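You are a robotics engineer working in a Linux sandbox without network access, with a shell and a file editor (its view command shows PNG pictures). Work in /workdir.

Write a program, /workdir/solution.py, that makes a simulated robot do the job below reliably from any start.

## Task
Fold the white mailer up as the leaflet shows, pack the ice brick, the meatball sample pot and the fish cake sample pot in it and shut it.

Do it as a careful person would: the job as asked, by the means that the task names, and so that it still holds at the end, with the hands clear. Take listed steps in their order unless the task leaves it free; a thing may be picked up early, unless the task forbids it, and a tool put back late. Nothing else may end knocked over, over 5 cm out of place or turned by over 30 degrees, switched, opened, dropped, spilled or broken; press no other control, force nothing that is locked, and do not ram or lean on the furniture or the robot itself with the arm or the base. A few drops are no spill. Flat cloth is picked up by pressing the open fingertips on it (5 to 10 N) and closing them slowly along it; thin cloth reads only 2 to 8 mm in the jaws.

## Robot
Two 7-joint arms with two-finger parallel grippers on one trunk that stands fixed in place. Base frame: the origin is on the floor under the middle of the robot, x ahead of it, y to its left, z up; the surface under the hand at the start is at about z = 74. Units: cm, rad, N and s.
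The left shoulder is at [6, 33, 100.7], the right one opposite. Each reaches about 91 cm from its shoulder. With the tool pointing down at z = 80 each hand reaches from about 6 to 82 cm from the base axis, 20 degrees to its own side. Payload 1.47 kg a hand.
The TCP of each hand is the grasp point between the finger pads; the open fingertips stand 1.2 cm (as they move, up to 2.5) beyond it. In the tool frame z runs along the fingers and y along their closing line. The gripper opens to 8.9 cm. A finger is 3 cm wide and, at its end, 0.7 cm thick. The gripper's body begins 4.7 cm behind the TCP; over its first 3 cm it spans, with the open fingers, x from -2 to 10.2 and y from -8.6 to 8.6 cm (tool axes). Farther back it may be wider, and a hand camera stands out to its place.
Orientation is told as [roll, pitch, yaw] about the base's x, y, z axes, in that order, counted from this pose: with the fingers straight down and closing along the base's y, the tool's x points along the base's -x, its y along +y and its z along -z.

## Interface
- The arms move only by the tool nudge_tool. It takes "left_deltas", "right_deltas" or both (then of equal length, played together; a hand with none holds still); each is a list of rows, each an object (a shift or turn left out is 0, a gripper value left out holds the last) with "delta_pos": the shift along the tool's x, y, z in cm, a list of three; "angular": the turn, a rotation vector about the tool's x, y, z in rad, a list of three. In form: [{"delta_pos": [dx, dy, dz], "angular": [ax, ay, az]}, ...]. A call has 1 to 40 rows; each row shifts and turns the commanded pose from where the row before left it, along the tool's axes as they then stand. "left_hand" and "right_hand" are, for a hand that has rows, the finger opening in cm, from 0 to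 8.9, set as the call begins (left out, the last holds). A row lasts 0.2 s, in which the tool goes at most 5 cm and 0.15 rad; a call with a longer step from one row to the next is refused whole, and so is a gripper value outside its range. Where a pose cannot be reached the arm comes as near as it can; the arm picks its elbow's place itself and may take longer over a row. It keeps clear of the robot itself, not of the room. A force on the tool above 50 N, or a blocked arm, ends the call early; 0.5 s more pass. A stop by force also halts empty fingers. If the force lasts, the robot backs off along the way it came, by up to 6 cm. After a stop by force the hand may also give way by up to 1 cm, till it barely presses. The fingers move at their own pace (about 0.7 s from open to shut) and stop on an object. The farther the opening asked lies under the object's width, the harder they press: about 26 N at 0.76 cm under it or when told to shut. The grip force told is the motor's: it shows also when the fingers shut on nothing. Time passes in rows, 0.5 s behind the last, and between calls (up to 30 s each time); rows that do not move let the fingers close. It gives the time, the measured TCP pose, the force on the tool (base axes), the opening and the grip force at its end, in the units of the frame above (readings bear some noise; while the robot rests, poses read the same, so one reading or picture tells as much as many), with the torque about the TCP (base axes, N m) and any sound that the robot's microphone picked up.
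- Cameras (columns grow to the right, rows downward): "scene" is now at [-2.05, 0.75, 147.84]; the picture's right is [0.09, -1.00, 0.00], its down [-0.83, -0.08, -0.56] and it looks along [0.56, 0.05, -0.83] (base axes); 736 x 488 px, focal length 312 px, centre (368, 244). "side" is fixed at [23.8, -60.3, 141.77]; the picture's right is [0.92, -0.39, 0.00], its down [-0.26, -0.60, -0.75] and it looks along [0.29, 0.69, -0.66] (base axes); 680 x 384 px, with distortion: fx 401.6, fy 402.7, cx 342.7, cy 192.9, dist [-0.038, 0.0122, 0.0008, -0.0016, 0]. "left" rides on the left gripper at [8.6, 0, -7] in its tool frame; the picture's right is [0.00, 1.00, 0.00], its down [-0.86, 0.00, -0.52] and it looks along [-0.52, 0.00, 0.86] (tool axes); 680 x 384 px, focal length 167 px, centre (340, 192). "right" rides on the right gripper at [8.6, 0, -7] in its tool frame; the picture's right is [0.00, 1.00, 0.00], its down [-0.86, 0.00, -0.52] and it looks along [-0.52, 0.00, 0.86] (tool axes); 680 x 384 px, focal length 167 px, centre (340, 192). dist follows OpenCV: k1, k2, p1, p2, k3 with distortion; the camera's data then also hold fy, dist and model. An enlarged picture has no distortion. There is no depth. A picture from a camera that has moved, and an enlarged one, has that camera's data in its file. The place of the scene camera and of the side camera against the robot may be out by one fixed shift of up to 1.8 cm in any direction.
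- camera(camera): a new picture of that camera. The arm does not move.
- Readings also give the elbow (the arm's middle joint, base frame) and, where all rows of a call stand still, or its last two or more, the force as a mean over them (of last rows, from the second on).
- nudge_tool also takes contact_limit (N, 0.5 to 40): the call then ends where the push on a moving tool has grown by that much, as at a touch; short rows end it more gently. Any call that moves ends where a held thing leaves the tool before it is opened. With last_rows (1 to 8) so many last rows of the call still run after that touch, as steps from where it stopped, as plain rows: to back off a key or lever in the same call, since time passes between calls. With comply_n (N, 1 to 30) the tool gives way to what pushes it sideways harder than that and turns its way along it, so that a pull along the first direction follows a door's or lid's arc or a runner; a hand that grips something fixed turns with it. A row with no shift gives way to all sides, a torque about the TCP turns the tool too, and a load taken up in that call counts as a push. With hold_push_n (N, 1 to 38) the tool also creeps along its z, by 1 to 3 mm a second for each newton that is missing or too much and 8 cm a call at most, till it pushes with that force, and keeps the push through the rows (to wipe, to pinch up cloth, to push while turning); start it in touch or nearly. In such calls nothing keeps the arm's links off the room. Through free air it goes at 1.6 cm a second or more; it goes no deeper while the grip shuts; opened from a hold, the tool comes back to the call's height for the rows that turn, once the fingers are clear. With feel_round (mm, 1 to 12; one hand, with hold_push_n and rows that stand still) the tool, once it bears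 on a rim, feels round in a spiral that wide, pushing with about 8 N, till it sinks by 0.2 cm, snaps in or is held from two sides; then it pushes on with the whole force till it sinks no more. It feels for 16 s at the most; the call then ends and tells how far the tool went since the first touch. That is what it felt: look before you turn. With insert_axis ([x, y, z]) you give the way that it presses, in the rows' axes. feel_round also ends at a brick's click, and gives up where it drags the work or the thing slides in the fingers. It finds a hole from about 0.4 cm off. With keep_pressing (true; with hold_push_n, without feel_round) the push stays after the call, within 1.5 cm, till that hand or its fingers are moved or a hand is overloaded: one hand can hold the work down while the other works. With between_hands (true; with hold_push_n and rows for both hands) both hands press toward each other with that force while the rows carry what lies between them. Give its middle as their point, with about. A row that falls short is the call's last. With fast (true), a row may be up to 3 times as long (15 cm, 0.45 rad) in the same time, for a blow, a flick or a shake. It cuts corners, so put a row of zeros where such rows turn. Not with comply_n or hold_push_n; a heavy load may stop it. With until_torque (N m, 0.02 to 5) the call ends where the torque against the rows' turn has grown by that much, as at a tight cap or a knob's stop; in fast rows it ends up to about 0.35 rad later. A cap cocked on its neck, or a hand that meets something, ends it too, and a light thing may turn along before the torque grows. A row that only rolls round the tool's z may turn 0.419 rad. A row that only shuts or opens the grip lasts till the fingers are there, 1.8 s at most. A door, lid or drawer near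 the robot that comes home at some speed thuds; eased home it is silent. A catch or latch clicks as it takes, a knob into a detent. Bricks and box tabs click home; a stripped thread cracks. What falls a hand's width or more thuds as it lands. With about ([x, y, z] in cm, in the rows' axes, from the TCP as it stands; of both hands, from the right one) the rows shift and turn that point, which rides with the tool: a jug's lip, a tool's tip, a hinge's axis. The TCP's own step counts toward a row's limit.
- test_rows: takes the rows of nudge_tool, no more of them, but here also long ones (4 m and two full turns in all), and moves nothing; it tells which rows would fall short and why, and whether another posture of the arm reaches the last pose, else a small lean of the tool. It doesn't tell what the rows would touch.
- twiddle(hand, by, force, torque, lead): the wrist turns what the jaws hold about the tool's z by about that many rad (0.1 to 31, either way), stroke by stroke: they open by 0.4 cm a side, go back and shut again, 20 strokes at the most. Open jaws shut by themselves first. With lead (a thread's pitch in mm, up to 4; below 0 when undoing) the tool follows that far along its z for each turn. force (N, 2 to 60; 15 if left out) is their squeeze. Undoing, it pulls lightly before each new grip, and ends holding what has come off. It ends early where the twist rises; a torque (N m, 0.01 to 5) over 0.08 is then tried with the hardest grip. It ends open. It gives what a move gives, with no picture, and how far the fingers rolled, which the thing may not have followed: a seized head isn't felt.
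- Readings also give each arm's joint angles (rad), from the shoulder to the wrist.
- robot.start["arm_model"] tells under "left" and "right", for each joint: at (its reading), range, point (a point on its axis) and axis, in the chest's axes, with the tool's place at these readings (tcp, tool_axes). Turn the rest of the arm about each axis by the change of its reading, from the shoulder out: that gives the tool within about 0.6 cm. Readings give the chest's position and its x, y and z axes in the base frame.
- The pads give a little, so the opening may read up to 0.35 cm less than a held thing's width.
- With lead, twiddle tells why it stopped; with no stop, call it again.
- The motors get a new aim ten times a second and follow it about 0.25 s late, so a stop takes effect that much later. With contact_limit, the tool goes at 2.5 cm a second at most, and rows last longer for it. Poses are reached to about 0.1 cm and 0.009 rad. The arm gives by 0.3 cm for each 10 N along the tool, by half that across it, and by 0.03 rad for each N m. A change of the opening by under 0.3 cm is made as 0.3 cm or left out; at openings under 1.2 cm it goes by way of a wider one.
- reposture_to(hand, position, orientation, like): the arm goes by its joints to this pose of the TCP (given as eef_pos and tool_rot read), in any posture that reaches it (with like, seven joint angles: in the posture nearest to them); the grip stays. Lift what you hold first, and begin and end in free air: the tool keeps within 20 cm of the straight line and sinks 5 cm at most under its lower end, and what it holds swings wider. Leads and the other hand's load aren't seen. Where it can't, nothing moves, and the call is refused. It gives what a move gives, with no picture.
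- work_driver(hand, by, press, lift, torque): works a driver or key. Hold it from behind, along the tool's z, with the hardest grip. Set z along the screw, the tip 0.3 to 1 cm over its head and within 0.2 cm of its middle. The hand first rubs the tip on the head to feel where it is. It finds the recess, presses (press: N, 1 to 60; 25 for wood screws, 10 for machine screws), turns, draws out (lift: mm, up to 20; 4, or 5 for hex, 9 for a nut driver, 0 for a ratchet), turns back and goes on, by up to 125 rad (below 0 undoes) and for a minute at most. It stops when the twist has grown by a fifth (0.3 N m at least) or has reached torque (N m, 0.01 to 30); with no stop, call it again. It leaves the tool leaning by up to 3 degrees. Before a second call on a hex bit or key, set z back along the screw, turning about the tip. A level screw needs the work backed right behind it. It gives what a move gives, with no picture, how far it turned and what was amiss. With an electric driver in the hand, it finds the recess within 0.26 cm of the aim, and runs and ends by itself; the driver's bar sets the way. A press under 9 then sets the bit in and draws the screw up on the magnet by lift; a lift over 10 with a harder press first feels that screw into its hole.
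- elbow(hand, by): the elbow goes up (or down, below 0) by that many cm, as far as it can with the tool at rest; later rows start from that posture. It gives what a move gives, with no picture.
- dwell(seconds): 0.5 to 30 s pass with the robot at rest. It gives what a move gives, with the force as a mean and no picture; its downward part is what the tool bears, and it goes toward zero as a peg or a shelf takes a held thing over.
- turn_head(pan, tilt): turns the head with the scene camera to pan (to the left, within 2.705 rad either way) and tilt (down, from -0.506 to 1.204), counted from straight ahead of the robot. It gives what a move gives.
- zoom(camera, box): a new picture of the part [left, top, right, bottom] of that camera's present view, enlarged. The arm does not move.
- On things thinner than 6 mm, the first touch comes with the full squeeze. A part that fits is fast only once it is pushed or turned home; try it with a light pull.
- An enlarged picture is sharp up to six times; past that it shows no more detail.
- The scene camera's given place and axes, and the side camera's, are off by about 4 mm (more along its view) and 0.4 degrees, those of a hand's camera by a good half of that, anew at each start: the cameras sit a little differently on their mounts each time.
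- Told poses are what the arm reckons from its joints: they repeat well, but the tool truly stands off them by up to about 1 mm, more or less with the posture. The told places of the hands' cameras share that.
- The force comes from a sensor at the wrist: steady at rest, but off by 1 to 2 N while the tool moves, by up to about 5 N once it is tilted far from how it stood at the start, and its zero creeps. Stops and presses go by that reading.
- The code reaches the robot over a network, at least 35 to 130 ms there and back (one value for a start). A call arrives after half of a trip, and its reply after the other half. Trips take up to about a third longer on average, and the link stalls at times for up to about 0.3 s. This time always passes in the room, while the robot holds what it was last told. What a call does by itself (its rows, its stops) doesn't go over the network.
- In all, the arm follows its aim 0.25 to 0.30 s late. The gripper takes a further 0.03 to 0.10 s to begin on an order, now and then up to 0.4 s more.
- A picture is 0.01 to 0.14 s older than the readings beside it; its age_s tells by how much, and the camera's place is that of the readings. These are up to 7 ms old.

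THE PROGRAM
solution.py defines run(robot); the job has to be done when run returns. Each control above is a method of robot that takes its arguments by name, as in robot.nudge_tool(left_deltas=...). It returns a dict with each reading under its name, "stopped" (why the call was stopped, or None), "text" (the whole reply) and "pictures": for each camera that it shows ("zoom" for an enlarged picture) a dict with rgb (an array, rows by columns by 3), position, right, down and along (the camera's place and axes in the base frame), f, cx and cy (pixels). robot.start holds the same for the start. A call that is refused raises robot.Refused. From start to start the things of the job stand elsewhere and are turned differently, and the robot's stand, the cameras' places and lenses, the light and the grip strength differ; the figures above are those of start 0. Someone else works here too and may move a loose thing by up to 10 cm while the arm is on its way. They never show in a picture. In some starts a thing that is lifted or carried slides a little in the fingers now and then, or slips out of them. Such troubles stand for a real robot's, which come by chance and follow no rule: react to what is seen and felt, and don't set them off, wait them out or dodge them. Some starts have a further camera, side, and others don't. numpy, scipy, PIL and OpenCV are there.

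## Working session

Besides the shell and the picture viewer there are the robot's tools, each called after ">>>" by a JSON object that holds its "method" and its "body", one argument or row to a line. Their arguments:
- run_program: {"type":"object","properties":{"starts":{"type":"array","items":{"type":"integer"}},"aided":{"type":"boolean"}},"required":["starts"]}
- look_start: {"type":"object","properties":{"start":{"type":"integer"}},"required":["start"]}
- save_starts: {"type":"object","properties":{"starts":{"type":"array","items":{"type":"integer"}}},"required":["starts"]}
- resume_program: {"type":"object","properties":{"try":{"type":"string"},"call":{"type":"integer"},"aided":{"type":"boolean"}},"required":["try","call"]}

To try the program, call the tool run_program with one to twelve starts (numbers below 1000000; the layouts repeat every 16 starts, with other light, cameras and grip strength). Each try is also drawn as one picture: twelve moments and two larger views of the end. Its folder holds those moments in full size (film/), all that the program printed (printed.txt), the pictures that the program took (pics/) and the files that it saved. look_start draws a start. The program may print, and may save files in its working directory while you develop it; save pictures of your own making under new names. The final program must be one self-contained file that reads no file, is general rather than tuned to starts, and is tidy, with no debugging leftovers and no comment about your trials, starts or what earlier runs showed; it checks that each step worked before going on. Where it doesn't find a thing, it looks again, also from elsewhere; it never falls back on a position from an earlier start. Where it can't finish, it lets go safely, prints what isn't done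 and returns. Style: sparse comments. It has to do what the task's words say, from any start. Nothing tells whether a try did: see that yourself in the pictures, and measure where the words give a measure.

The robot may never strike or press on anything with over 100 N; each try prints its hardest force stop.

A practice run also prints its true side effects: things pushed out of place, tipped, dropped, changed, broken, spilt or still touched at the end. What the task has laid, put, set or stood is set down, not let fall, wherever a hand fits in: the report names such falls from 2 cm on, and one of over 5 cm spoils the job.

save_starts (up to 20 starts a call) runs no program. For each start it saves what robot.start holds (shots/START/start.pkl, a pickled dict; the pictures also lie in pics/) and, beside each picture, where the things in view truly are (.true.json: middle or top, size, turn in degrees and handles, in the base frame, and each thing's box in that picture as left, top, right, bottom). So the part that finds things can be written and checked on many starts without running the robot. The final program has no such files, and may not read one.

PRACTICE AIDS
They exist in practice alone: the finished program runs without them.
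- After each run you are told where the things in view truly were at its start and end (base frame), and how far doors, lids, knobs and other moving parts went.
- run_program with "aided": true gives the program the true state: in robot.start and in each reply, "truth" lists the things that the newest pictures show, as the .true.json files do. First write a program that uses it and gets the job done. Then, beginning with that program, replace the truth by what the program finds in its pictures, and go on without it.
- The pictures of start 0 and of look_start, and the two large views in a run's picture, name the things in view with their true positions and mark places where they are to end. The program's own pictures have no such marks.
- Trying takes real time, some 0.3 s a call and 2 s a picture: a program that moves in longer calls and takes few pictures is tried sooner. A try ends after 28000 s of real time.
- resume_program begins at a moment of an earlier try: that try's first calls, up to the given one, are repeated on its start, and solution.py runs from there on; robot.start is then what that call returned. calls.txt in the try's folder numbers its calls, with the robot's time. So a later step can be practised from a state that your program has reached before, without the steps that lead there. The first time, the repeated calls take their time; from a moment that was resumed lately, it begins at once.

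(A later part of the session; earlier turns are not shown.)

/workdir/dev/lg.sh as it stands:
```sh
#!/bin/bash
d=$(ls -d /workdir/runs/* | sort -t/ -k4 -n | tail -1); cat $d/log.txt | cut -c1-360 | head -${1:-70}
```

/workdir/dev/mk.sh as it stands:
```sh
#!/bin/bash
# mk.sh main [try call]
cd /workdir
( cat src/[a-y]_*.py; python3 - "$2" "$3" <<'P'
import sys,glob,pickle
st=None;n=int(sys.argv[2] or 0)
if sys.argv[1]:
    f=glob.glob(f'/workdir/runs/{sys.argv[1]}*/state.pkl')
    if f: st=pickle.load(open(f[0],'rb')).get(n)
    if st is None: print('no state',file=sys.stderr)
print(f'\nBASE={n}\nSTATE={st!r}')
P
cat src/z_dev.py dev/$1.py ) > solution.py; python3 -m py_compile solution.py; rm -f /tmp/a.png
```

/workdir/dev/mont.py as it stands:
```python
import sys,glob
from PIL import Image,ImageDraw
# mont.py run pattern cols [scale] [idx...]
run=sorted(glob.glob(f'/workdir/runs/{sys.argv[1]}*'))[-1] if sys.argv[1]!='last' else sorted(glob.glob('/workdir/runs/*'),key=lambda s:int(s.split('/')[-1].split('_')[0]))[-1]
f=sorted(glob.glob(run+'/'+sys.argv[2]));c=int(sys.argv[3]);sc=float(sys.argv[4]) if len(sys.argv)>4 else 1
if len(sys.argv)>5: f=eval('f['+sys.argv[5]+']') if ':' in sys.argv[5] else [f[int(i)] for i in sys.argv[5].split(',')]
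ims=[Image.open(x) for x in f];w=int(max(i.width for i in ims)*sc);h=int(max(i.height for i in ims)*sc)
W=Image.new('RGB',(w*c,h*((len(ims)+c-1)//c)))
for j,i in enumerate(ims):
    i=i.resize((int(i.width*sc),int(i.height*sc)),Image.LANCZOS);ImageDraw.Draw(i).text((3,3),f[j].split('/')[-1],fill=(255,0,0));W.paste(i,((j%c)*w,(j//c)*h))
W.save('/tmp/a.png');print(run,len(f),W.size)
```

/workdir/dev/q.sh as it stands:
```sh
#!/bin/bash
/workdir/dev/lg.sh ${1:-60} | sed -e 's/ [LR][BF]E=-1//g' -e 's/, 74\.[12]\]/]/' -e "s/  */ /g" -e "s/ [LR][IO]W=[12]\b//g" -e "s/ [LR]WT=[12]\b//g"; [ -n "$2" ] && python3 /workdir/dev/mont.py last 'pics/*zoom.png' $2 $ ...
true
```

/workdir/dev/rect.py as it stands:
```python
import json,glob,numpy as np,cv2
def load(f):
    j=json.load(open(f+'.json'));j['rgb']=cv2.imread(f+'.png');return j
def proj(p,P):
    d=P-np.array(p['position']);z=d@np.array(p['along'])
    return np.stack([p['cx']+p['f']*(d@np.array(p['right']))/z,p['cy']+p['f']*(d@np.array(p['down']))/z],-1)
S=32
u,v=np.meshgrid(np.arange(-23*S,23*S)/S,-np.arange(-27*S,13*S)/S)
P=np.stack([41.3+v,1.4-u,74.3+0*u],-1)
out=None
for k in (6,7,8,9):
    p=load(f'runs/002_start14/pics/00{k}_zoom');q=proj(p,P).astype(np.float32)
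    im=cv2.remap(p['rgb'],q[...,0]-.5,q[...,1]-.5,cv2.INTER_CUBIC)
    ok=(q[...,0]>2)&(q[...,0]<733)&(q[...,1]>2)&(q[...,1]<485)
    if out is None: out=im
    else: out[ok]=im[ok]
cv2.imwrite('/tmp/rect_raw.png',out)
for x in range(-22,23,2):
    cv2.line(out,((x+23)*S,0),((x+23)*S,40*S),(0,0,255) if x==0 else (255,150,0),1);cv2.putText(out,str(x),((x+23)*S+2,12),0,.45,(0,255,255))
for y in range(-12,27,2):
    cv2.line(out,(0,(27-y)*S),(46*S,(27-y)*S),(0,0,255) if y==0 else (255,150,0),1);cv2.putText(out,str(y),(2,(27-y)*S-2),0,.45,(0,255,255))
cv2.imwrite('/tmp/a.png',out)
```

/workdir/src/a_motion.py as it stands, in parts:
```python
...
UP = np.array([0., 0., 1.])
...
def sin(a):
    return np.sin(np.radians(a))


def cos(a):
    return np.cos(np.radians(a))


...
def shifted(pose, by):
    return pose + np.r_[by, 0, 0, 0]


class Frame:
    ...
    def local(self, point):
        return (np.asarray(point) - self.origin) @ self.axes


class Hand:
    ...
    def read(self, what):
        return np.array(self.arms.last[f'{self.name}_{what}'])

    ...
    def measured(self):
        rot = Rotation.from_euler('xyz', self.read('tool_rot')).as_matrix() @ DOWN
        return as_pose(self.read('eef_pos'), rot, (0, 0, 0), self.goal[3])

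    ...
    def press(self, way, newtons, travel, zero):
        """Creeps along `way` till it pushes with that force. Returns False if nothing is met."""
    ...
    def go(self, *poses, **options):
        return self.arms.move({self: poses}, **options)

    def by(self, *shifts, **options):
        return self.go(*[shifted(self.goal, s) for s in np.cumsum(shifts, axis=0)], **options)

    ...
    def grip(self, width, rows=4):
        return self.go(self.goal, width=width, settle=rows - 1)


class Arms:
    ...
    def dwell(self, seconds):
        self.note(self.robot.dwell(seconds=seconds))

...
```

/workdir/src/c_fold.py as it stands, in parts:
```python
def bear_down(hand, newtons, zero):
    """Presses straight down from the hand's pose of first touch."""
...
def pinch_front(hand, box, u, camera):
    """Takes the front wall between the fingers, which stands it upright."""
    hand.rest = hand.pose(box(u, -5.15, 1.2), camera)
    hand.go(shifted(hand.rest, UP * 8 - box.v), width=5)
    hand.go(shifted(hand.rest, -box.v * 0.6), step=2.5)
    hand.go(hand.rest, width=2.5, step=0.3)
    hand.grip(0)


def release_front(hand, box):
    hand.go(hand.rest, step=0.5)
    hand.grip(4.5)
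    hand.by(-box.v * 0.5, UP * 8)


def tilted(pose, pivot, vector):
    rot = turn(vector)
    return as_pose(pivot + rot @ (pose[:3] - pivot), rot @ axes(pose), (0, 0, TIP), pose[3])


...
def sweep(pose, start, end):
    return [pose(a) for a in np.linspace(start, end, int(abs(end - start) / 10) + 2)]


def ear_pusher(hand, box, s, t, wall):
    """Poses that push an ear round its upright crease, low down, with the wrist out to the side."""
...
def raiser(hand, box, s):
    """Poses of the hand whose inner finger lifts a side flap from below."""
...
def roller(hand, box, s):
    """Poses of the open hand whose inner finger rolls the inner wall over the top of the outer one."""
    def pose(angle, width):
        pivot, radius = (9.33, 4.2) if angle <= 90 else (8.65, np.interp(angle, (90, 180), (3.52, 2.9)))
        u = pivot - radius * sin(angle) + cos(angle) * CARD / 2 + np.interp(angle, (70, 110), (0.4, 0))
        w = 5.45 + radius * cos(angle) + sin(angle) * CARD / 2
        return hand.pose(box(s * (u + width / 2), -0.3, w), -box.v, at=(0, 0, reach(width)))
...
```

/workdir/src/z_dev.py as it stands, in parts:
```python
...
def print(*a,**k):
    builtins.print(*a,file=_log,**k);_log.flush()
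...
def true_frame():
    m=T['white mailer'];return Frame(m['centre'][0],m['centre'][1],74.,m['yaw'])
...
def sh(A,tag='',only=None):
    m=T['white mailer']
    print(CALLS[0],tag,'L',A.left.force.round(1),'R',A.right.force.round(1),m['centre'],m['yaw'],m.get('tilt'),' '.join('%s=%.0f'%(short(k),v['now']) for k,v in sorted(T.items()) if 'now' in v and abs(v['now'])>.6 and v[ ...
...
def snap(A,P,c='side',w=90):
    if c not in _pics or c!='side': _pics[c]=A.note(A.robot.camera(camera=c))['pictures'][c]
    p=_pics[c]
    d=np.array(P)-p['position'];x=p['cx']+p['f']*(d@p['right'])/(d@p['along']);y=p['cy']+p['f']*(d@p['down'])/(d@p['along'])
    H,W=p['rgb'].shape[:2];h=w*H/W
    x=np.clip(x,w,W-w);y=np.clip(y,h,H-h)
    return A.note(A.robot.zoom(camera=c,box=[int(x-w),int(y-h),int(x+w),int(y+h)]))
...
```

```bash
cd /workdir; for r in 035 036 037; do echo == $r; sed -n '/^def main/,$p' runs/${r}_*/solution.py | tail -4;  cat runs/${r}*/log.txt | sed -e 's/ [LR][BF]E=-1//g' -e 's/, 74\.[12]\]/]/' -e "s/  */ /g" -e "s/ [LR][IO]W=[12]\b//g" -e "s/ [LR]WT=[12]\b//g"| cut -c1-160 | head -14; done; python3 dev/rect.py
```

```text
== 035
    B=true_frame();u,v=B.u,B.v
    let_go(R);R.go(R.pose(B(-5.5,-2,12),-u))
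    hold(R,B,1);erect(L,B,1)
    side(L,R,B,1,20.4)
81 held L [-0.2 0.3 0.1] R [-0.2 -1.5 13.8] [44.1, 2.8] 90.0 0 BW=75 FW=91 RBE=84 RFE=80
83 erect L [-5.4 11.2 5.1] R [ 0.2 -9.4 15.7] [44.0, 1.9] 93.0 0 BW=84 FW=91 RBE=84 RFE=80 RLW=28
84 rel L [-0.4 0.4 0.5] R [ 1.4 -1.8 12. ] [44.2, 2.6] 90.0 0 BW=66 FW=91 RBE=83 RLW=14
86 tilt L [-0.4 0.4 0.1] R [-0.2 -0.6 0.1] [44.2, 2.7, 76.0] 90.0 8 BW=67 FW=85 RFE=80
88 down L [-0.4 1. 0.1] R [ 0. -0.8 0. ] [44.2, 2.8, 74.3] 90.0 1 BW=67 FW=89 RBE=83 RFE=80 RIW=5 ROW=11 RWT=6
90 held L [-0.3 0.9 0.3] R [-1.5 -2.2 16.2] [44.1, 2.8] 90.0 0 BW=67 FW=91 RBE=83 RFE=80 RIW=5 ROW=11 RWT=6
91 80 L [-0.7 2.1 0.2] R [-0.9 -1. 13.7] [44.1, 2.8] 90.0 0 BW=67 FW=90 RBE=84 RFE=89 RLW=14 ROW=78
92 92 L [-0.5 2.4 -0.2] R [-0.6 -1.1 13.6] [44.1, 2.8] 90.0 0 BW=67 FW=90 RBE=90 RFE=90 RLW=14 ROW=90
93 98 L [-1.6 7.3 2. ] R [-1.7 -2.9 15.7] [44.1, 2.7] 91.0 0 BW=67 FW=90 RBE=90 RFE=91 RLW=14 ROW=90
95 rel L [-0.1 -0.1 0.5] R [-0.2 -2.6 14.4] [44.2, 2.7] 90.0 0 BW=67 FW=91 RBE=84 RFE=87 RLW=14 ROW=50
97 turned L [-0.2 0.1 -0.1] R [-0.1 -4. 14.6] [44.2, 2.8] 90.0 0 BW=67 FW=91 RFE=87 RLW=14
98 r0 L [-0.1 1.4 -0.2] R [ 0.5 -0.7 12.5] [44.2, 2.8] 90.0 0 BW=67 FW=91 RBE=90 RFE=90 RIW=4 RLW=14 ROW=90 RWT=6
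100 r30 L [-0.2 2.3 1.1] R [ 0.3 -1.9 12.9] [44.2, 2.8] 90.0 0 BW=67 FW=91 RBE=92 RFE=90 RIW=13 RLW=14 ROW=90 RWT=21
102 r60 L [-0.3 1.5 1.9] R [ 0.4 -1.8 11.7] [44.2, 2.8] 90.0 0 BW=67 FW=91 RBE=95 RFE=90 RIW=13 RLW=14 ROW=90 RWT=47
== 036
    B=true_frame();u,v=B.u,B.v
    let_go(R);R.go(R.pose(B(-5.5,-2,12),-u))
    hold(R,B,1);erect(L,B,1)
    side(L,R,B,1,20.4)
81 held L [-0.2 0.3 0.1] R [-0.2 -1.5 13.8] [44.1, 2.8] 90.0 0 BW=75 FW=91 RBE=84 RFE=80
TROUBLE a move ended early: left hand out of reach, approached as far as the arm can: row 7 (row 7: the arm would meet the other arm; short by 0.9 cm and 0.052 
83 L [-0.3 0.2 0. ] R [ 1.5 1.3 10.9] [44.1, 2.8] 90.0 0 BW=84 FW=91 RFE=80
== 037
    L,R=A.left,A.right
    B=true_frame();u,v=B.u,B.v
    R.zero=np.zeros(3);erect(L,B,1)
    side(L,R,B,1,20.4)
83 erect L [-0.4 0.2 0.3] R [ 1. 1.2 12.4] [44.1, 2.8] 90.0 0 BW=89 FW=91 lid=1 RFE=80
84 rel L [-0.3 0.4 0. ] R [ 1.3 1.4 11.7] [44.1, 2.8] 90.0 0 BW=83 FW=91 lid=1 RFE=80
87 tilt L [-0.3 0.1 0.3] R [-0.1 0.1 0. ] [44.2, 2.7, 75.5] 90.0 6 BW=81 FW=86 LOW=3 lid=1 RFE=80
89 down L [-0.6 1.6 0.1] R [ 0.1 -1.4 0.4] [44.2, 2.8, 74.3] 90.0 1 BW=81 FW=89 RBE=84 RFE=80 RIW=7 ROW=13 RWT=8
91 held L [-0.7 0.5 -0.2] R [ 1.1 0.3 12.7] [44.1, 2.8] 90.0 0 BW=81 FW=91 RBE=84 RFE=80 RIW=7 ROW=14 RWT=8
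92 50 L [-0.1 1. 0.4] R [ 0.9 0.2 13.3] [44.1, 2.8] 90.0 0 BW=81 FW=91 RBE=84 RFE=87 RIW=7 ROW=52 RWT=8
93 r0 L [-0.2 0.6 -0.1] R [ 2.1 1.5 10.8] [44.1, 2.8] 90.0 0 BW=80 FW=91 RBE=84 RFE=87 ROW=59 RWT=3
94 105 L [-0.3 0.5 0.8] R [ 0.2 0.1 13.7] [44.1, 2.8] 90.0 0 BW=80 FW=91 lid=1 RBE=87 RFE=89 RIW=4 ROW=82 RWT=6
96 r125 L [-4.5 3.1 15.3] R [ 0.4 -0.7 12.4] [44.1, 2.8] 90.0 0 BW=80 FW=91 lid=1 RBE=87 RFE=89 RIW=4 ROW=81 RWT=6
98 r140 L [-10.8 4. 27.6] R [ 1.6 -0.7 10.2] [44.1, 2.8] 90.0 0 BW=80 FW=91 lid=1 RBE=88 RFE=89 ROW=85
102 r155 L [-11.2 6.6 32.6] R [ 1.9 -0.8 10. ] [44.1, 2.8] 90.0 0 BW=80 FW=91 RBE=90 RFE=92 RIW=-6 ROW=90 RWT=-4
104 r168 L [-11.2 16.2 33.2] R [ 2.3 -2. 9.6] [44.2, 2.7] 90.0 0 BW=80 FW=91 RBE=92 RFE=97 RIW=-12 ROW=91 RWT=-7
108 r180 L [-10.2 14.7 31.5] R [ 1.9 -2.2 11. ] [44.2, 2.7] 90.0 0 BW=80 FW=91 RBE=90 RFE=90 RIW=-14 ROW=90 RWT=-7
110 r180 L [-11.8 17.2 34. ] R [ 2.3 -3. 9.6] [44.2, 2.7] 90.0 0 BW=80 FW=91 RBE=90 RFE=90 RIW=-13 ROW=90 RWT=-7
```

View /tmp/rect_raw.png

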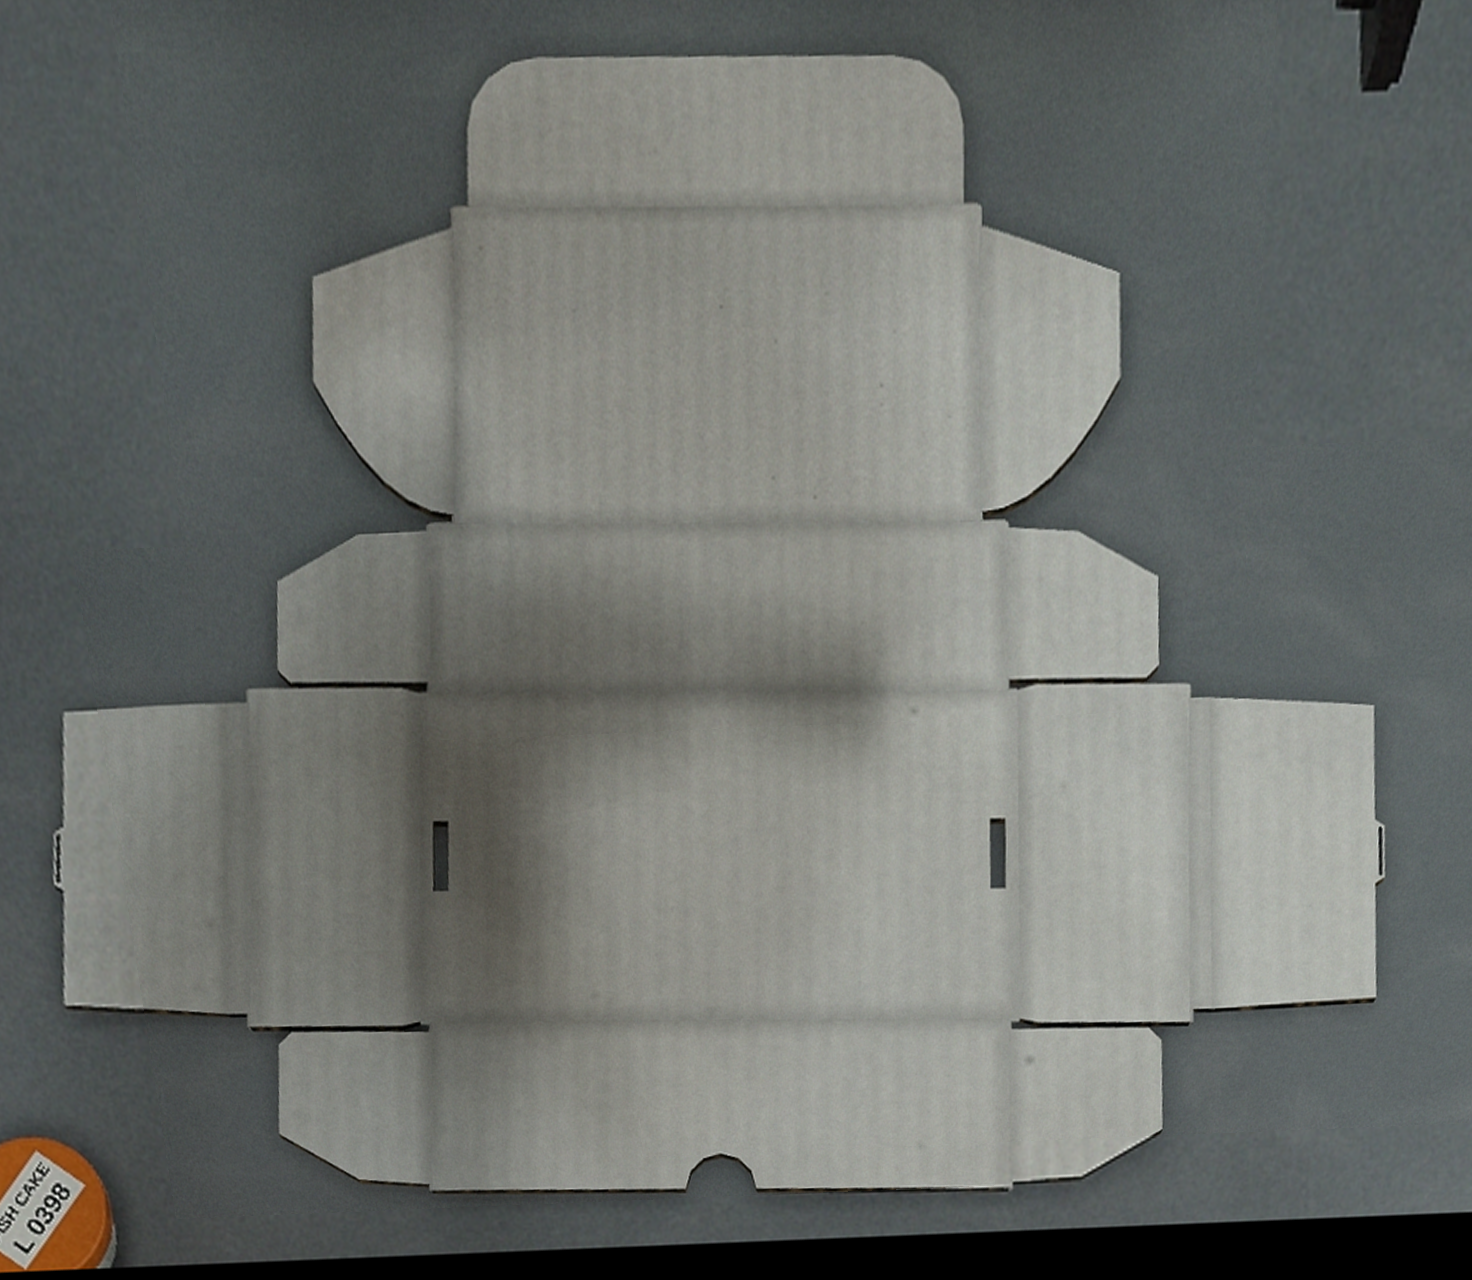

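```bash
cd /workdir; python3 - <<'E'
s=open('src/c_fold.py').read()
s=s.replace("""    hand.go(hand.rest, width=2.5, step=0.3)
    hand.grip(0)
""","""    hand.go(hand.rest, width=2.5, step=0.3)
    hand.grip(0)
    hand.zero = hand.force
    bear_down(hand, 15, hand.zero)
""")
s=s.replace("np.interp(angle, (90, 180), (3.52, 2.9))","np.interp(angle, (90, 110, 140, 160, 180), (3.52, 3.5, 4.3, 4.6, 4.55))")
s+='''

def fold_ears(hand, box, s):
    hand.go(hand.pose(box(s * 20, 0, 14), -box.v, box.u * s * 50), width=0)
    for t, wall in ((1, 77), (-1, 90)):
        ear = ear_pusher(hand, box, s, t, wall)
        hand.go(shifted(ear(0, 1.5), box.u * s * 4 + UP * 2), ear(0, 1.5), step=3)
        hand.go(*sweep(ear, 0, 85), *sweep(ear, 95, 138), step=0.9)
        sh(hand.arms, 'ear')
        hand.arms.dwell(8)
        hand.go(*sweep(ear, 138, 95), shifted(ear(95), box.u * s * 3), shifted(ear(95), box.u * s * 8 + UP * 2), step=1.2)
        sh(hand.arms, 'rel')
    hand.go(hand.pose(box(s * 22, 0, 20), -box.v))


def erect_back(hand, box, s, angle=77):
    """Pushes the lid upright by its top edge, which stands the back wall up."""
    def pose(angle, radius, push=0.):
        return hand.pose(box(s * 5, 5.15 + radius * cos(angle) - push, radius * sin(angle)), box.u * s, box.u * s * 30)

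    hand.go(hand.pose(box(s * 18, 4, 25), box.u * s, box.u * s * 30), pose(angle, 24), width=6)
    hand.go(pose(angle, 18), pose(89, 18, 3.2), pose(86, 18), pose(86, 24), step=2)
    hand.go(hand.pose(box(s * 22, 0, 22), -box.v))
    sh(hand.arms, 'erect')


def roll_side(hand, holder, box, s, far):
    """Raises a side flap, rolls it over the ears and presses its tab into the slot."""
    out = box.u * s
    raising, rolling = raiser(hand, box, s), roller(hand, box, s)
    hand.go(shifted(raising(7, 0), out * 5 + UP * 6), width=0)
    holder.go(holder.rest, tilted(holder.rest, box(-s * far, 0, 0), -box.v * s * np.degrees(3 / (20.4 + far))), step=0.7)
    sh(hand.arms, 'tilt')
    hand.go(shifted(raising(7, 0), out * 3), raising(7, 0), step=1.5)
    holder.go(holder.rest, step=0.5, settle=2)
    bear_down(holder, 15, holder.zero)
    sh(hand.arms, 'down')
    hand.go(*sweep(lambda a: raising(a, 0), 7, 55), step=1.2)
    hand.grip(5)
    sh(hand.arms, 'open')
    hand.go(*[raising(a, 5) for a in (70, 80, 88)], rolling(0, 5), step=1.2)
    sh(hand.arms, 'r0')
    hand.go(*[rolling(a, 5) for a in range(15, 126, 14)], step=0.8)
    sh(hand.arms, 'r113')
    for angle, width in ((128, 4.8), (140, 4.2), (152, 3.4), (164, 2.5), (174, 1.7), (180, 1.2)):
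        hand.go(rolling(angle, width + 0.5), step=0.7)
        hand.go(rolling(angle, width), width=width, step=0.7, settle=1)
        sh(hand.arms, f'r{angle} {hand.width}')
    hand.go(hand.pose(box(s * 9, -0.3, 0.8), -box.v), step=0.5)
    hand.grip(0)
    sh(hand.arms, f'pinch {hand.width}')
    hand.grip(3)
    hand.by(UP * 7)
    hand.go(hand.pose(box(s * 9, -0.3, 6.6), -box.v), width=0, step=0.4, settle=2)
    zero = hand.force
    hand.by(UP * -0.8, step=0.4)
    hand.press(-UP, 10, 1, zero)
    sh(hand.arms, 'press')
    hand.by(UP * 3, out * 8 + UP * 8)
    sh(hand.arms, 'free')
'''
open('src/c_fold.py','w').write(s)
E
cat > dev/f4.py <<'E'
def main(A):
    L,R=A.left,A.right
    B=true_frame();u,v=B.u,B.v
    def away(H,s): release_front(H,B);H.go(H.pose(B(s*20,-6,18),-v))
    R.go(R.pose(B(-14,-8,16),-u));pinch_front(R,B,-5.5,-u);sh(A,'held')
    fold_ears(L,B,1)
    away(R,-1)
    L.go(L.pose(B(14,-8,16),u));pinch_front(L,B,5.5,u);sh(A,'held')
    fold_ears(R,B,-1);erect_back(R,B,-1);roll_side(R,L,B,-1,20.4)
    away(L,1)
    R.go(R.pose(B(-14,-8,16),-u));pinch_front(R,B,-5.5,-u);sh(A,'held')
    roll_side(L,R,B,1,9.47)
    away(R,-1);sh(A,'done');snap(A,B(0,0,3),'scene',80)
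E
dev/mk.sh f4 032 59
```

```text
(no output)
```

>>> {"method": "resume_program", "body": {
  "try": "032_start12",
  "call": 59,
  "aided": true
}}

```text
start 12: the program ran to its end; ended at 383 s after 122 calls; force stops 0; side effects: none; picture: runs/041_start12/film.png
truly, at the start (base frame, cm): white mailer middle [44.2, 3.7, 74.1], turned -1.0 degrees; ice brick middle [48.2, -25.8, 75.0], turned -89.0 degrees; white mailer inside top [44.2, 4.1, 74.3], turned -1.0 degrees; meatball sample pot middle [48.3, 36.9, 75.1], turned -32.0 degrees; fish cake sample pot middle [33.8, 36.5, 75.1], turned 129.0 degrees; white mailer front wall middle [44.1, -4.1, 74.1], turned to 0.0 degrees (shut 90.0, open 0.0); white mailer right front ear middle [55.3, -4.1, 74.1], turned to -0.0 degrees (shut 90.0, open 0.0); white mailer left front ear middle [32.8, -3.8, 74.1], turned to -0.0 degrees (shut 90.0, open 0.0); white mailer right outer wall middle [56.2, 3.5, 74.1], turned to -0.0 degrees (shut 90.0, open 0.0); white mailer tuck flap middle [44.4, 26.4, 74.1], turned to -0.0 degrees (shut 90.0, open 0.0); white mailer right wall top middle [59.1, 3.5, 74.1], turned to -0.0 degrees (shut 90.0, open 0.0); white mailer left outer wall middle [32.2, 3.8, 74.1], turned to -0.0 degrees (shut 90.0, open 0.0); white mailer right lid wing middle [54.5, 19.1, 74.1], turned to 0.0 degrees (shut 90.0, open 0.0); white mailer back wall middle [44.2, 11.5, 74.1], turned to -0.0 degrees (shut 90.0, open 0.0); white mailer right inner wall middle [62.0, 3.5, 74.1], turned to -0.0 degrees (shut 90.0, open 0.0); white mailer left wall top middle [29.2, 3.9, 74.1], turned to -0.0 degrees (shut 90.0, open 0.0)
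truly, at the end (base frame, cm): white mailer middle [44.0, 2.8, 74.1], turned 90.0 degrees; ice brick middle [48.4, -22.9, 75.0], turned -90.0 degrees; white mailer inside top [43.6, 2.8, 74.3], turned 90.0 degrees; meatball sample pot middle [48.3, 36.9, 75.1], turned -32.0 degrees; fish cake sample pot middle [33.8, 36.5, 75.1], turned 129.0 degrees; white mailer right lid wing middle [37.1, 12.9, 84.4], turned to -0.0 degrees (shut 90.0, open 0.0); white mailer right inner wall middle [44.0, 13.2, 80.0], turned to 66.2 degrees (shut 90.0, open 0.0); white mailer right wall top middle [44.0, 15.5, 78.6], turned to 37.9 degrees (shut 90.0, open 0.0); white mailer right outer wall middle [44.0, 13.8, 76.2], turned to 50.5 degrees (shut 90.0, open 0.0); white mailer right front ear middle [47.3, 12.2, 77.0], turned to 79.3 degrees (shut 90.0, open 0.0); white mailer right back ear middle [40.6, 12.1, 77.0], turned to 80.9 degrees (shut 90.0, open 0.0); white mailer left inner wall middle [43.9, -7.8, 80.1], turned to 63.0 degrees (shut 90.0, open 0.0); white mailer left wall top middle [43.9, -10.1, 78.5], turned to 39.1 degrees (shut 90.0, open 0.0); white mailer tuck flap middle [35.8, 2.8, 91.5], turned to 0.3 degrees (shut 90.0, open 0.0); white mailer left lid wing middle [37.0, -7.3, 84.4], turned to -0.0 degrees (shut 90.0, open 0.0); white mailer lid middle [37.0, 2.8, 84.3], turned to 0.2 degrees (shut 90.0, open 0.0)
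truly, parts that move: white mailer front wall turns from 90 (shut) to 0 (open) degrees: 0 at the start, 0 to 90.7 on the way, 81.5 at the end; white mailer right front ear turns from 90 (shut) to 0 (open) degrees: -0 at the start, -1.2 to 134.8 on the way, 79.3 at the end; white mailer left front ear turns from 90 (shut) to 0 (open) degrees: -0 at the start, -1.2 to 138.5 on the way, 80.6 at the end; white mailer right outer wall turns from 90 (shut) to 0 (open) degrees: -0 at the start, -0 to 90.4 on the way, 50.5 at the end; white mailer tuck flap turns from 90 (shut) to 0 (open) degrees: -0 at the start, -0 to 0.4 on the way, 0.3 at the end; white mailer right wall top turns from 90 (shut) to 0 (open) degrees: -0 at the start, -0 to 70.2 on the way, 37.9 at the end; white mailer left outer wall turns from 90 (shut) to 0 (open) degrees: -0 at the start, -0 to 90 on the way, 48.6 at the end; white mailer right lid wing turns from 90 (shut) to 0 (open) degrees: 0 at the start, 0 to 0 on the way, -0 at the end
```

```bash
cd /workdir; dev/q.sh 70 2 0.9
```

```text
68 held L [-0.1 0.3 0. ] R [-1.4 0. 17.2] [44.2, 2.7] 90.0 0 BW=72 FW=91
71 ear L [1. 0.5 0.8] R [-1.8 -1.2 17.3] [44.2, 2.7] 90.0 0 BW=74 FW=91 RBE=137
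73 rel L [-0.3 0.1 0.4] R [-1.4 -0.8 16.7] [44.2, 2.8] 90.0 0 BW=74 FW=91 RBE=81
75 ear L [-0.7 0.7 -0.1] R [-1.2 -1.3 16.3] [44.2, 2.8] 90.0 0 BW=74 FW=91 RBE=81 RFE=135
77 rel L [0.4 0.3 0.2] R [-1.4 -0.4 17.2] [44.2, 2.8] 90.0 0 BW=74 FW=91 RBE=77 RFE=79
89 held L [-1.8 1.4 15.6] R [-0.2 -0.1 0. ] [44.0, 2.8] 90.0 0 BW=74 FW=91 RBE=77 RFE=79
92 ear L [-1.8 1.7 15.1] R [ 0.1 -1.2 -0.3] [44.0, 2.8] 90.0 0 BW=76 FW=91 LBE=137 RBE=77 RFE=79
94 rel L [ 0.4 0.5 13.5] R [-0.4 -0.5 -0.2] [44.1, 2.8] 90.0 0 BW=75 FW=91 LBE=79 RBE=77 RFE=79
96 ear L [-0.7 0.2 14.4] R [-0.9 -1.6 0.4] [44.1, 2.8] 90.0 0 BW=75 FW=91 LBE=79 LFE=138 RBE=77 RFE=79
98 rel L [-0.2 0.3 12.1] R [-0.7 -0.6 -0.1] [44.0, 2.9] 90.0 0 BW=75 FW=91 LBE=79 LFE=81 RBE=77 RFE=79
102 erect L [ 0.8 -0.2 10.6] R [-0.7 0.1 -0.3] [44.0, 2.9] 90.0 0 BW=83 FW=91 LBE=79 LFE=81 RBE=77 RFE=79
104 tilt L [-0.6 0.3 0.4] R [-0.8 -0.6 0.1] [44.1, 2.9, 75.5] 90.0 8 BW=81 FW=84 LFE=81 RBE=77 RFE=79 ROW=3
109 down L [ 1.9 -0.2 12.8] R [-0.5 -9.9 19.3] [44.0, 3.4] 90.0 0 BW=80 FW=91 LBE=79 LFE=80 LIW=12 LOW=3 LWT=12 RBE=77 RFE=79
111 open L [ 0.4 1.4 13.7] R [-0.1 -0.8 -0.6] [43.9, 3.5] 90.0 0 FW=91 LBE=79 LFE=87 LIW=10 LOW=52 LWT=20 RBE=77 RFE=79
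112 r0 L [-0.3 2.6 14.3] R [ 0.4 -1. 1. ] [43.9, 3.5] 90.0 0 FW=91 LBE=82 LFE=88 LIW=16 LOW=62 LWT=38 RBE=77 RFE=79
113 r113 L [-0.3 1.8 14.5] R [-1.6 0.1 4.2] [43.9, 3.5] 90.0 0 BW=79 FW=91 LBE=91 LFE=89 LIW=56 LOW=85 LWT=64 RBE=77 RFE=79
115 r128 4.77 L [ 0. 2.1 13.1] R [-0.1 0.8 1.6] [43.9, 3.5] 90.0 0 BW=80 FW=91 LBE=89 LFE=89 LIW=63 LOW=87 LWT=73 RBE=77 RFE=79
117 r140 4.22 L [-0.1 2. 13.3] R [0. 0.9 1.5] [43.9, 3.5] 90.0 0 BW=80 FW=91 LBE=89 LFE=89 LIW=74 LOW=88 LWT=74 RBE=77 RFE=79
119 r152 3.4 L [-0.2 2.3 11.9] R [-0.1 1.3 0.5] [43.9, 3.5] 90.0 0 BW=80 FW=91 LBE=89 LFE=89 LIW=86 LOW=88 LWT=72 RBE=77 RFE=79
121 r164 2.55 L [ 0. 1.6 12.4] R [-1.3 1.5 0.2] [43.9, 3.4] 90.0 0 BW=80 FW=91 LBE=89 LFE=89 LIW=98 LOW=89 LWT=71 RBE=77 RFE=79
123 r174 1.78 L [ 0. -2.7 11.2] R [-1.2 3. 1.8] [43.9, 3.2] 90.0 0 BW=80 FW=91 LBE=90 LFE=89 LIW=105 LOW=90 LWT=71 RBE=77 RFE=79
125 r180 1.29 L [ 0. -3.3 10.9] R [-0.9 4.4 1.2] [43.9, 3.1] 90.0 0 BW=81 FW=91 LBE=90 LFE=90 LIW=110 LOW=90 LWT=70 RBE=77 RFE=79
127 pinch 0.93 L [-0.4 -3.3 11.1] R [0.6 5.7 1. ] [43.8, 3.1] 90.0 0 BW=81 FW=91 LBE=90 LFE=90 LIW=110 LOW=90 LWT=70 RBE=77 RFE=79
133 press L [-0.3 0. 10.7] R [-3.5 -0.1 9.4] [43.8, 3.3] 90.0 0 FW=90 LBE=84 LFE=87 LIW=74 LOW=50 LWT=45 RBE=77 RFE=79
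134 free L [-1.5 0.1 13. ] R [-0.4 0.2 -0.2] [43.8, 3.3] 90.0 0 BW=81 FW=90 LFE=86 LIW=63 RBE=77 RFE=79
145 held L [-0.1 0.5 0.6] R [-1.1 -0.3 13.7] [44.1, 2.8] 90.0 0 BW=79 FW=90 LBE=79 LFE=86 LIW=63 LOW=49 LWT=39 RBE=77 RFE=79
147 tilt L [-0.5 0.3 0.2] R [-0.3 0. 0.7] [44.0, 2.7, 75.1] 90.0 6 BW=79 FW=90 LBE=79 LFE=86 LIW=63 LOW=49 LWT=39
151 down L [-0.3 0.9 0. ] R [ 0.2 1.9 12.4] [44.0, 2.9] 90.0 0 FW=91 LBE=79 LFE=86 LIW=63 LOW=49 LWT=39 RBE=77 RFE=79 RIW=5 ROW=12 RWT=6
153 open L [-0.7 0.9 0.1] R [ 0.9 2.1 11.1] [44.0, 2.8] 90.0 0 FW=91 LBE=79 LFE=86 LIW=63 LOW=49 LWT=39 RBE=82 RIW=6 ROW=66 RWT=7
154 r0 L [-0.1 1.2 1.6] R [-0.9 0.1 13.5] [44.0, 2.8] 90.0 0 FW=90 LBE=79 LFE=86 LIW=63 LOW=49 LWT=39 RBE=84 RIW=15 ROW=71 RWT=34
155 r113 L [0. 0.7 3.2] R [-0.2 0.4 13.6] [44.0, 2.8] 90.0 0 FW=91 LFE=86 LIW=63 LOW=49 LWT=39 RBE=95 RFE=90 RIW=49 ROW=90 RWT=66
157 r128 4.81 L [-0.4 0.7 1.9] R [ 0.1 -0.7 11.7] [44.0, 2.8] 90.0 0 FW=90 LFE=86 LIW=63 LOW=49 LWT=39 RBE=91 RFE=89 RIW=62 ROW=88 RWT=70
159 r140 4.25 L [-0.5 0.2 1.8] R [-0.2 -0.4 12.6] [44.0, 2.8] 90.0 0 FW=90 LBE=79 LFE=86 LIW=63 LOW=49 LWT=39 RBE=89 RFE=89 RIW=72 ROW=88 RWT=70
161 r152 3.44 L [-0.3 -0.2 1.8] R [ 0. 0.7 13.1] [44.0, 2.8] 90.0 0 FW=90 LBE=79 LFE=86 LIW=63 LOW=49 LWT=39 RBE=89 RFE=89 RIW=86 ROW=88 RWT=67
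163 r164 2.52 L [ 0.1 -1.5 0.4] R [ 0. 0.7 11.9] [44.0, 2.8] 90.0 0 FW=90 LBE=79 LFE=86 LIW=63 LOW=49 LWT=39 RBE=89 RFE=89 RIW=100 ROW=89 RWT=65
165 r174 1.81 L [ 0.2 -2.5 0.1] R [-0.9 1. 11.3] [43.9, 2.9] 90.0 0 FW=90 LBE=79 LFE=86 LIW=63 LOW=49 LWT=39 RBE=89 RFE=89 RIW=108 ROW=90 RWT=64
167 r180 1.29 L [-0.8 -2.2 0.6] R [-0.8 2. 11.3] [43.9, 3.0] 90.0 0 FW=90 LBE=79 LFE=86 LIW=63 LOW=49 LWT=39 RBE=90 RFE=90 RIW=114 ROW=90 RWT=63
169 pinch 0.93 L [-0.4 2.1 0.1] R [-0.9 1.2 11.5] [43.9, 2.9] 90.0 0 FW=90 LBE=79 LFE=86 LIW=63 LOW=49 LWT=39 RBE=90 RFE=90 RIW=118 ROW=90 RWT=62
174 press L [-3.8 -0.1 9.9] R [-0.1 1.5 10.7] [43.9, 2.8] 90.0 0 FW=90 LFE=86 LIW=63 LOW=49 LWT=39 RBE=84 RFE=87 RIW=77 ROW=51 RWT=42
175 free L [-0.4 0.8 0.6] R [-1.8 -0.2 13.4] [43.9, 2.8] 90.0 0 BW=80 FW=90 LBE=79 LFE=86 LIW=63 LOW=49 LWT=39 RFE=86 RIW=66
179 done L [0. 0.7 0.4] R [-0.4 -0.1 -0.3] [44.0, 2.8] 90.0 0 LIW=63 LWT=39 RBE=81 RFE=79 RIW=66 ROW=50 RWT=38
/workdir/runs/041_start12 1 (1324, 439)
```

```bash
cd /workdir; cat > dev/f4.py <<'E'
def main(A):
    L,R=A.left,A.right
    B=true_frame();u,v=B.u,B.v
    P=L;s=1;out=u
    def rep(t): sh(A,t,('BW','RIW','RWT','ROW'));print('   ',P.width,P.read('grasp_force'),B.local(P.measured()[:3]))
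    rep('start')
    P.grip(2.2);P.by(out*.45);rep('wide')
    P.by(UP*1.8,step=.5);rep('up')
    zero=np.zeros(3)
    P.press(out,6,1,zero);rep('push')
    for k in range(4):
        P.by(-UP*.5,step=.3,settle=1);rep('down')
    P.by(-out*.5);P.grip(3.5);rep('open')
E
dev/mk.sh f4 041 167
```

```text
(no output)
```

>>> {"method": "resume_program", "body": {
  "try": "041_start12",
  "call": 167,
  "aided": true
}}

```text
start 12: the program ran to its end; ended at 379 s after 12 calls; force stops 0; side effects: sample box front is still touched; sample box right inner is still touched; picture: runs/042_start12/film.png
truly, at the start (base frame, cm): white mailer middle [44.2, 3.7, 74.1], turned -1.0 degrees; ice brick middle [48.2, -25.8, 75.0], turned -89.0 degrees; white mailer inside top [44.2, 4.1, 74.3], turned -1.0 degrees; meatball sample pot middle [48.3, 36.9, 75.1], turned -32.0 degrees; fish cake sample pot middle [33.8, 36.5, 75.1], turned 129.0 degrees; white mailer front wall middle [44.1, -4.1, 74.1], turned to 0.0 degrees (shut 90.0, open 0.0); white mailer right front ear middle [55.3, -4.1, 74.1], turned to -0.0 degrees (shut 90.0, open 0.0); white mailer left front ear middle [32.8, -3.8, 74.1], turned to -0.0 degrees (shut 90.0, open 0.0); white mailer right outer wall middle [56.2, 3.5, 74.1], turned to -0.0 degrees (shut 90.0, open 0.0); white mailer tuck flap middle [44.4, 26.4, 74.1], turned to -0.0 degrees (shut 90.0, open 0.0); white mailer right wall top middle [59.1, 3.5, 74.1], turned to -0.0 degrees (shut 90.0, open 0.0); white mailer left outer wall middle [32.2, 3.8, 74.1], turned to -0.0 degrees (shut 90.0, open 0.0); white mailer right lid wing middle [54.5, 19.1, 74.1], turned to 0.0 degrees (shut 90.0, open 0.0); white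 mailer back wall middle [44.2, 11.5, 74.1], turned to -0.0 degrees (shut 90.0, open 0.0); white mailer right inner wall middle [62.0, 3.5, 74.1], turned to -0.0 degrees (shut 90.0, open 0.0); white mailer left wall top middle [29.2, 3.9, 74.1], turned to -0.0 degrees (shut 90.0, open 0.0)
truly, at the end (base frame, cm): white mailer middle [43.9, 3.0, 74.1], turned 90.0 degrees; ice brick middle [48.4, -22.9, 75.0], turned -90.0 degrees; white mailer inside top [43.5, 3.0, 74.3], turned 90.0 degrees; meatball sample pot middle [48.3, 36.9, 75.1], turned -32.0 degrees; fish cake sample pot middle [33.8, 36.5, 75.1], turned 129.0 degrees; white mailer right outer wall middle [43.9, 12.3, 76.8], turned to 89.5 degrees (shut 90.0, open 0.0); white mailer right inner wall middle [43.9, 11.3, 77.3], turned to 110.0 degrees (shut 90.0, open 0.0); white mailer right wall top middle [43.9, 12.0, 79.6], turned to 59.4 degrees (shut 90.0, open 0.0); white mailer right front ear middle [46.8, 12.0, 76.6], turned to 89.4 degrees (shut 90.0, open 0.0); white mailer right back ear middle [40.6, 12.0, 77.0], turned to 89.4 degrees (shut 90.0, open 0.0); white mailer left front ear middle [46.8, -6.2, 76.6], turned to 86.4 degrees (shut 90.0, open 0.0); white mailer front wall middle [49.0, 3.0, 76.8], turned to 90.5 degrees (shut 90.0, open 0.0); white mailer left inner wall middle [43.9, -7.6, 80.1], turned to 63.0 degrees (shut 90.0, open 0.0); white mailer left outer wall middle [43.9, -8.1, 76.2], turned to 48.6 degrees (shut 90.0, open 0.0); white mailer left wall top middle [43.9, -9.9, 78.5], turned to 39.1 degrees (shut 90.0, open 0.0); white mailer left back ear middle [40.5, -6.4, 77.0], turned to 79.1 degrees (shut 90.0, open 0.0)
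truly, parts that move: white mailer front wall turns from 90 (shut) to 0 (open) degrees: 0 at the start, 0 to 90.7 on the way, 90.5 at the end; white mailer right front ear turns from 90 (shut) to 0 (open) degrees: -0 at the start, -1.2 to 134.8 on the way, 89.4 at the end; white mailer left front ear turns from 90 (shut) to 0 (open) degrees: -0 at the start, -1.2 to 138.5 on the way, 86.4 at the end; white mailer right outer wall turns from 90 (shut) to 0 (open) degrees: -0 at the start, -0 to 90.5 on the way, 89.5 at the end; white mailer tuck flap turns from 90 (shut) to 0 (open) degrees: -0 at the start, -0 to 0.4 on the way, 0.3 at the end; white mailer right wall top turns from 90 (shut) to 0 (open) degrees: -0 at the start, -0 to 70.2 on the way, 59.4 at the end; white mailer left outer wall turns from 90 (shut) to 0 (open) degrees: -0 at the start, -0 to 90 on the way, 48.6 at the end; white mailer right lid wing turns from 90 (shut) to 0 (open) degrees: 0 at the start, 0 to 0 on the way, -0 at the end
```

```bash
cd /workdir; dev/q.sh 70
```

```text
167 start L [-0.8 -2.2 0.6] R [-0.8 2. 11.3] [43.9, 3.0] 90.0 0 RIW=114 ROW=90 RWT=63
 1.29 1.1 [ 8.94 -0.39 0.86]
169 wide L [-0.6 -1. 0.3] R [-1.2 1.9 11.9] [43.9, 3.0] 90.0 0 RIW=118 ROW=90 RWT=60
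 2.18 0.4 [ 9.49 -0.42 0.82]
170 up L [ 0. -2.2 -0.9] R [-0.8 1.3 11.8] [43.9, 3.0] 90.0 0 RIW=118 ROW=90 RWT=56
 2.18 1.2 [ 9.4 -0.48 2.64]
173 push L [ 0. -5. -2.] R [-0.3 2.9 10.9] [43.9, 3.0] 90.0 0 RIW=120 ROW=90 RWT=59
 2.29 2.5 [ 9.72 -0.48 2.61]
174 down L [-0.3 -3.5 2.2] R [-0.3 3.5 10.9] [43.9, 3.0] 90.0 0 RIW=119 ROW=90 RWT=60
 2.26 2.3 [ 9.71 -0.53 2.42]
175 down L [-0.1 -3.2 2.4] R [0. 2.6 9.9] [43.9, 3.0] 90.0 0 RIW=119 ROW=90 RWT=61
 2.26 2.5 [ 9.69 -0.55 1.86]
176 down L [-0.3 -3.8 2. ] R [-0.1 2.7 9.9] [43.9, 3.0] 90.0 0 RIW=119 ROW=90 RWT=61
 2.26 1.7 [ 9.7 -0.6 1.36]
177 down L [-0.2 -3.6 2.6] R [-0.4 1.8 9.7] [43.9, 3.0] 90.0 0 RIW=119 ROW=90 RWT=61
 2.26 1.6 [ 9.72 -0.6 0.91]
179 open L [0.2 0.1 1.4] R [-0.9 1.8 10.8] [43.9, 3.0] 90.0 0 RIW=110 ROW=90 RWT=59
 3.48 0.1 [ 9.45 -0.47 0.72]
```

```bash
cd /workdir; for r in 028 029; do echo == $r;  cat runs/${r}*/log.txt | sed -e 's/, 74\.[12]\]/]/' -e "s/  */ /g" | cut -c1-170 | head -24; done; sed -n '/^def main/,$p' runs/028_*/solution.py | head -5
```

```text
== 028
hold L [-0.1 0.4 -0.3] R [-1.6 -1.5 29.1] [44.2, 3.7] -1.0 0 
edge [-0. -0.14 0.1 ] [-0.02 0.26 -0.01] L [-0.7 5.6 1.9] R [-1.5 -1.6 29.1] [44.2, 3.7] -1.0 0 
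walk L [0.7 5.6 1. ] R [-1.4 -1.3 28.7] [44.2, 3.7] -1.0 0 BW=7 lid=8 TF=2
132 L [0.2 3.6 1.2] R [-0.2 -1.2 28.7] [44.2, 3.7] -1.0 0 BW=131 FW=1 lid=1 TF=1
rel L [-0.1 0.1 0.9] R [-0.4 -1.5 28.8] [44.2, 3.7] -1.0 0 BW=70 FW=1 lid=1 TF=1
hold L [-0.1 0.1 0.7] R [-2.3 1. 29.3] [44.2, 3.5] -1.0 0 BW=69 lid=1 TF=1
146 L [-3. 7.7 7.4] R [-1.8 0.8 28.8] [44.2, 3.5] -1.0 0 BW=139 LBE=-4 lid=1 RBE=-4 TF=1
146 L [-1.5 5.3 4.8] R [-2.1 0.6 29. ] [44.2, 3.5] -1.0 0 BW=142 LBE=-11 lid=1 RBE=-11 TF=1
rel L [0.2 0.3 0.3] R [-2.4 0.3 29.6] [44.2, 3.5] -1.0 0 BW=83 LBE=-1 lid=1 RBE=-1 TF=1
free L [0.1 0.1 0.1] R [-0.5 -0.4 -0.4] [44.2, 3.5] -1.0 0 BW=83 lid=1 TF=1
pinch L [0.1 0.4 0. ] R [-0.4 -0.3 -0.1] [44.0, 3.3] -1.0 0 BW=82 LBE=-1 lid=1 RBE=-1
tip L [0.7 0.1 0.5] R [-0.5 -0.5 0. ] [44.1, 3.6, 75.4] -1.0 14 BW=72 LBE=-1 LOW=1 RBE=-1
under L [-0.1 0.3 0.3] R [-0.5 -0.8 -0.6] [44.1, 3.5, 75.4] -1.0 14 BW=72 LOW=1
open L [0. 0.5 0.2] R [-0.3 -0.8 -0.1] [44.1, 3.5, 75.3] -1.0 13 BW=72 LOW=1
down L [-0.2 0.2 0.6] R [ 0. -0.7 -0.3] [44.2, 3.7, 75.2] -1.0 12 BW=72 LOW=1 RBE=-1
hold L [ 1.7 -1. 25.5] R [-0.9 -3.2 -3.4] [44.1, 3.8] -2.0 0 BW=72 FW=24 LOW=1 RBE=-1 ROW=1
90 L [ 1.8 -0.9 25.4] R [-0.8 -4.7 1.9] [44.1, 3.8] -2.0 0 BW=72 FW=83 LOW=1 RBE=-1 ROW=1
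144 L [ 1.5 -0.6 26. ] R [-1.6 -5.5 4. ] [44.1, 3.8] -2.0 0 BW=72 FW=137 LFE=-3 RBE=-1 RFE=-3
rel L [ 1.6 -0.2 25.8] R [-0.3 -0.6 0.1] [44.1, 3.9] -2.0 0 BW=72 FW=81 LFE=-1 RBE=-1 RFE=-1
free L [ 0.2 0.6 -0.4] R [-0.2 -0.2 -0.2] [44.1, 3.9] -2.0 0 BW=72 FW=81 LFE=-1 RBE=-1 RFE=-1
== 029
hold L [-0.3 0.5 27.2] R [-0.5 -0.5 -0.1] [44.1, 3.9] -2.0 0 BW=72 FW=81 LBE=-1 LFE=-1 RBE=-1 RFE=-1
144 L [-0.1 0.8 27.2] R [-1.9 -7.4 4.4] [44.1, 3.9] -2.0 0 BW=72 FW=139 LFE=-8 RBE=-1 RFE=-8
30s L [-0.1 1.5 27.3] R [-1.2 -5.3 3.2] [44.1, 4.0] -3.0 0 BW=72 FW=140 LFE=-11 RBE=-1 RFE=-11
60s L [ 0.1 1.6 27.4] R [-0.8 -4.7 3.3] [44.1, 4.0] -3.0 0 BW=72 FW=140 LFE=-11 RBE=-1 RFE=-11
rel L [ 0. 1.8 27.3] R [-0.1 -0.4 -0.2] [44.1, 4.0] -3.0 0 BW=72 FW=83 LFE=-1 RBE=-1 RFE=-1
150 L [ 1.4 1.7 26.7] R [-2.8 -8.5 7.7] [44.1, 4.0] -3.0 0 BW=72 FW=142 LFE=-14 RBE=-1 RFE=-14
12s L [ 1.1 1.8 26.7] R [-1.3 -6.4 5.9] [44.1, 4.1] -3.0 0 BW=72 FW=144 LFE=-22 RBE=-1 RFE=-22
rel L [ 1. 2. 27.3] R [-0.7 -0.4 -0.1] [44.1, 4.1] -3.0 0 BW=72 FW=86 LFE=-9 RBE=-1 RFE=-9
156 L [ 1.2 1.6 26.6] R [-3.1 -9. 10.2] [44.1, 4.1] -3.0 0 BW=72 FW=146 LBE=-1 LFE=-26 RBE=-1 RFE=-26
12s L [ 1. 2.3 27.1] R [-1.6 -6.3 7.5] [44.1, 4.1] -3.0 0 BW=72 FW=149 LBE=-1 LFE=-38 RBE=-1 RFE=-38
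rel L [ 1.1 2.2 27. ] R [-0.3 -0.3 0.4] [44.1, 4.1] -3.0 0 BW=72 FW=89 LFE=-20 RBE=-1 RFE=-20
162 L [ 1.1 2.9 26.9] R [ -6.4 -11.5 16.4] [44.1, 4.1] -3.0 0 BW=72 FW=150 LBE=-1 LFE=-39 RBE=-1 RFE=-39
12s L [ 1.3 3.6 27. ] R [ -5.1 -10.3 15.5] [44.1, 4.2] -3.0 0 BW=72 FW=150 LBE=-1 LFE=-41 RBE=-1 RFE=-41
rel L [ 0.7 2.9 27.1] R [-0.4 -0.4 0.1] [44.1, 4.2] -3.0 0 BW=72 FW=90 LFE=-22 RBE=-1 RFE=-22
20s L [ 0.8 2.5 27.3] R [-0.5 -0.1 0.1] [44.1, 4.2] -4.0 0 BW=72 FW=90 LFE=-22 RBE=-1 RFE=-22
free L [-0.2 0.7 0. ] R [-0.3 -0.7 0. ] [44.1, 4.1] -4.0 0 BW=72 FW=90 LBE=-1 LFE=-22 RFE=-22
100 L [-0.1 1. -0.1] R [-0.7 -1. -0.1] [44.1, 2.6] -4.0 0 BW=85 FW=90 LBE=-1 LFE=-22 RBE=-1 RFE=-22
rel L [-0.4 0.5 0.2] R [-0.6 -0.4 0.2] [44.1, 2.6] -4.0 0 BW=83 FW=90 LBE=-1 LFE=-22 RBE=-1 RFE=-22
def main(A):
    L,R=A.left,A.right;X=np.array([1.,0,0]);Y=np.array([0,1.,0])
    L.home();R.home()
    B=true_frame();u,v=B.u,B.v
    P,H=L,R
```

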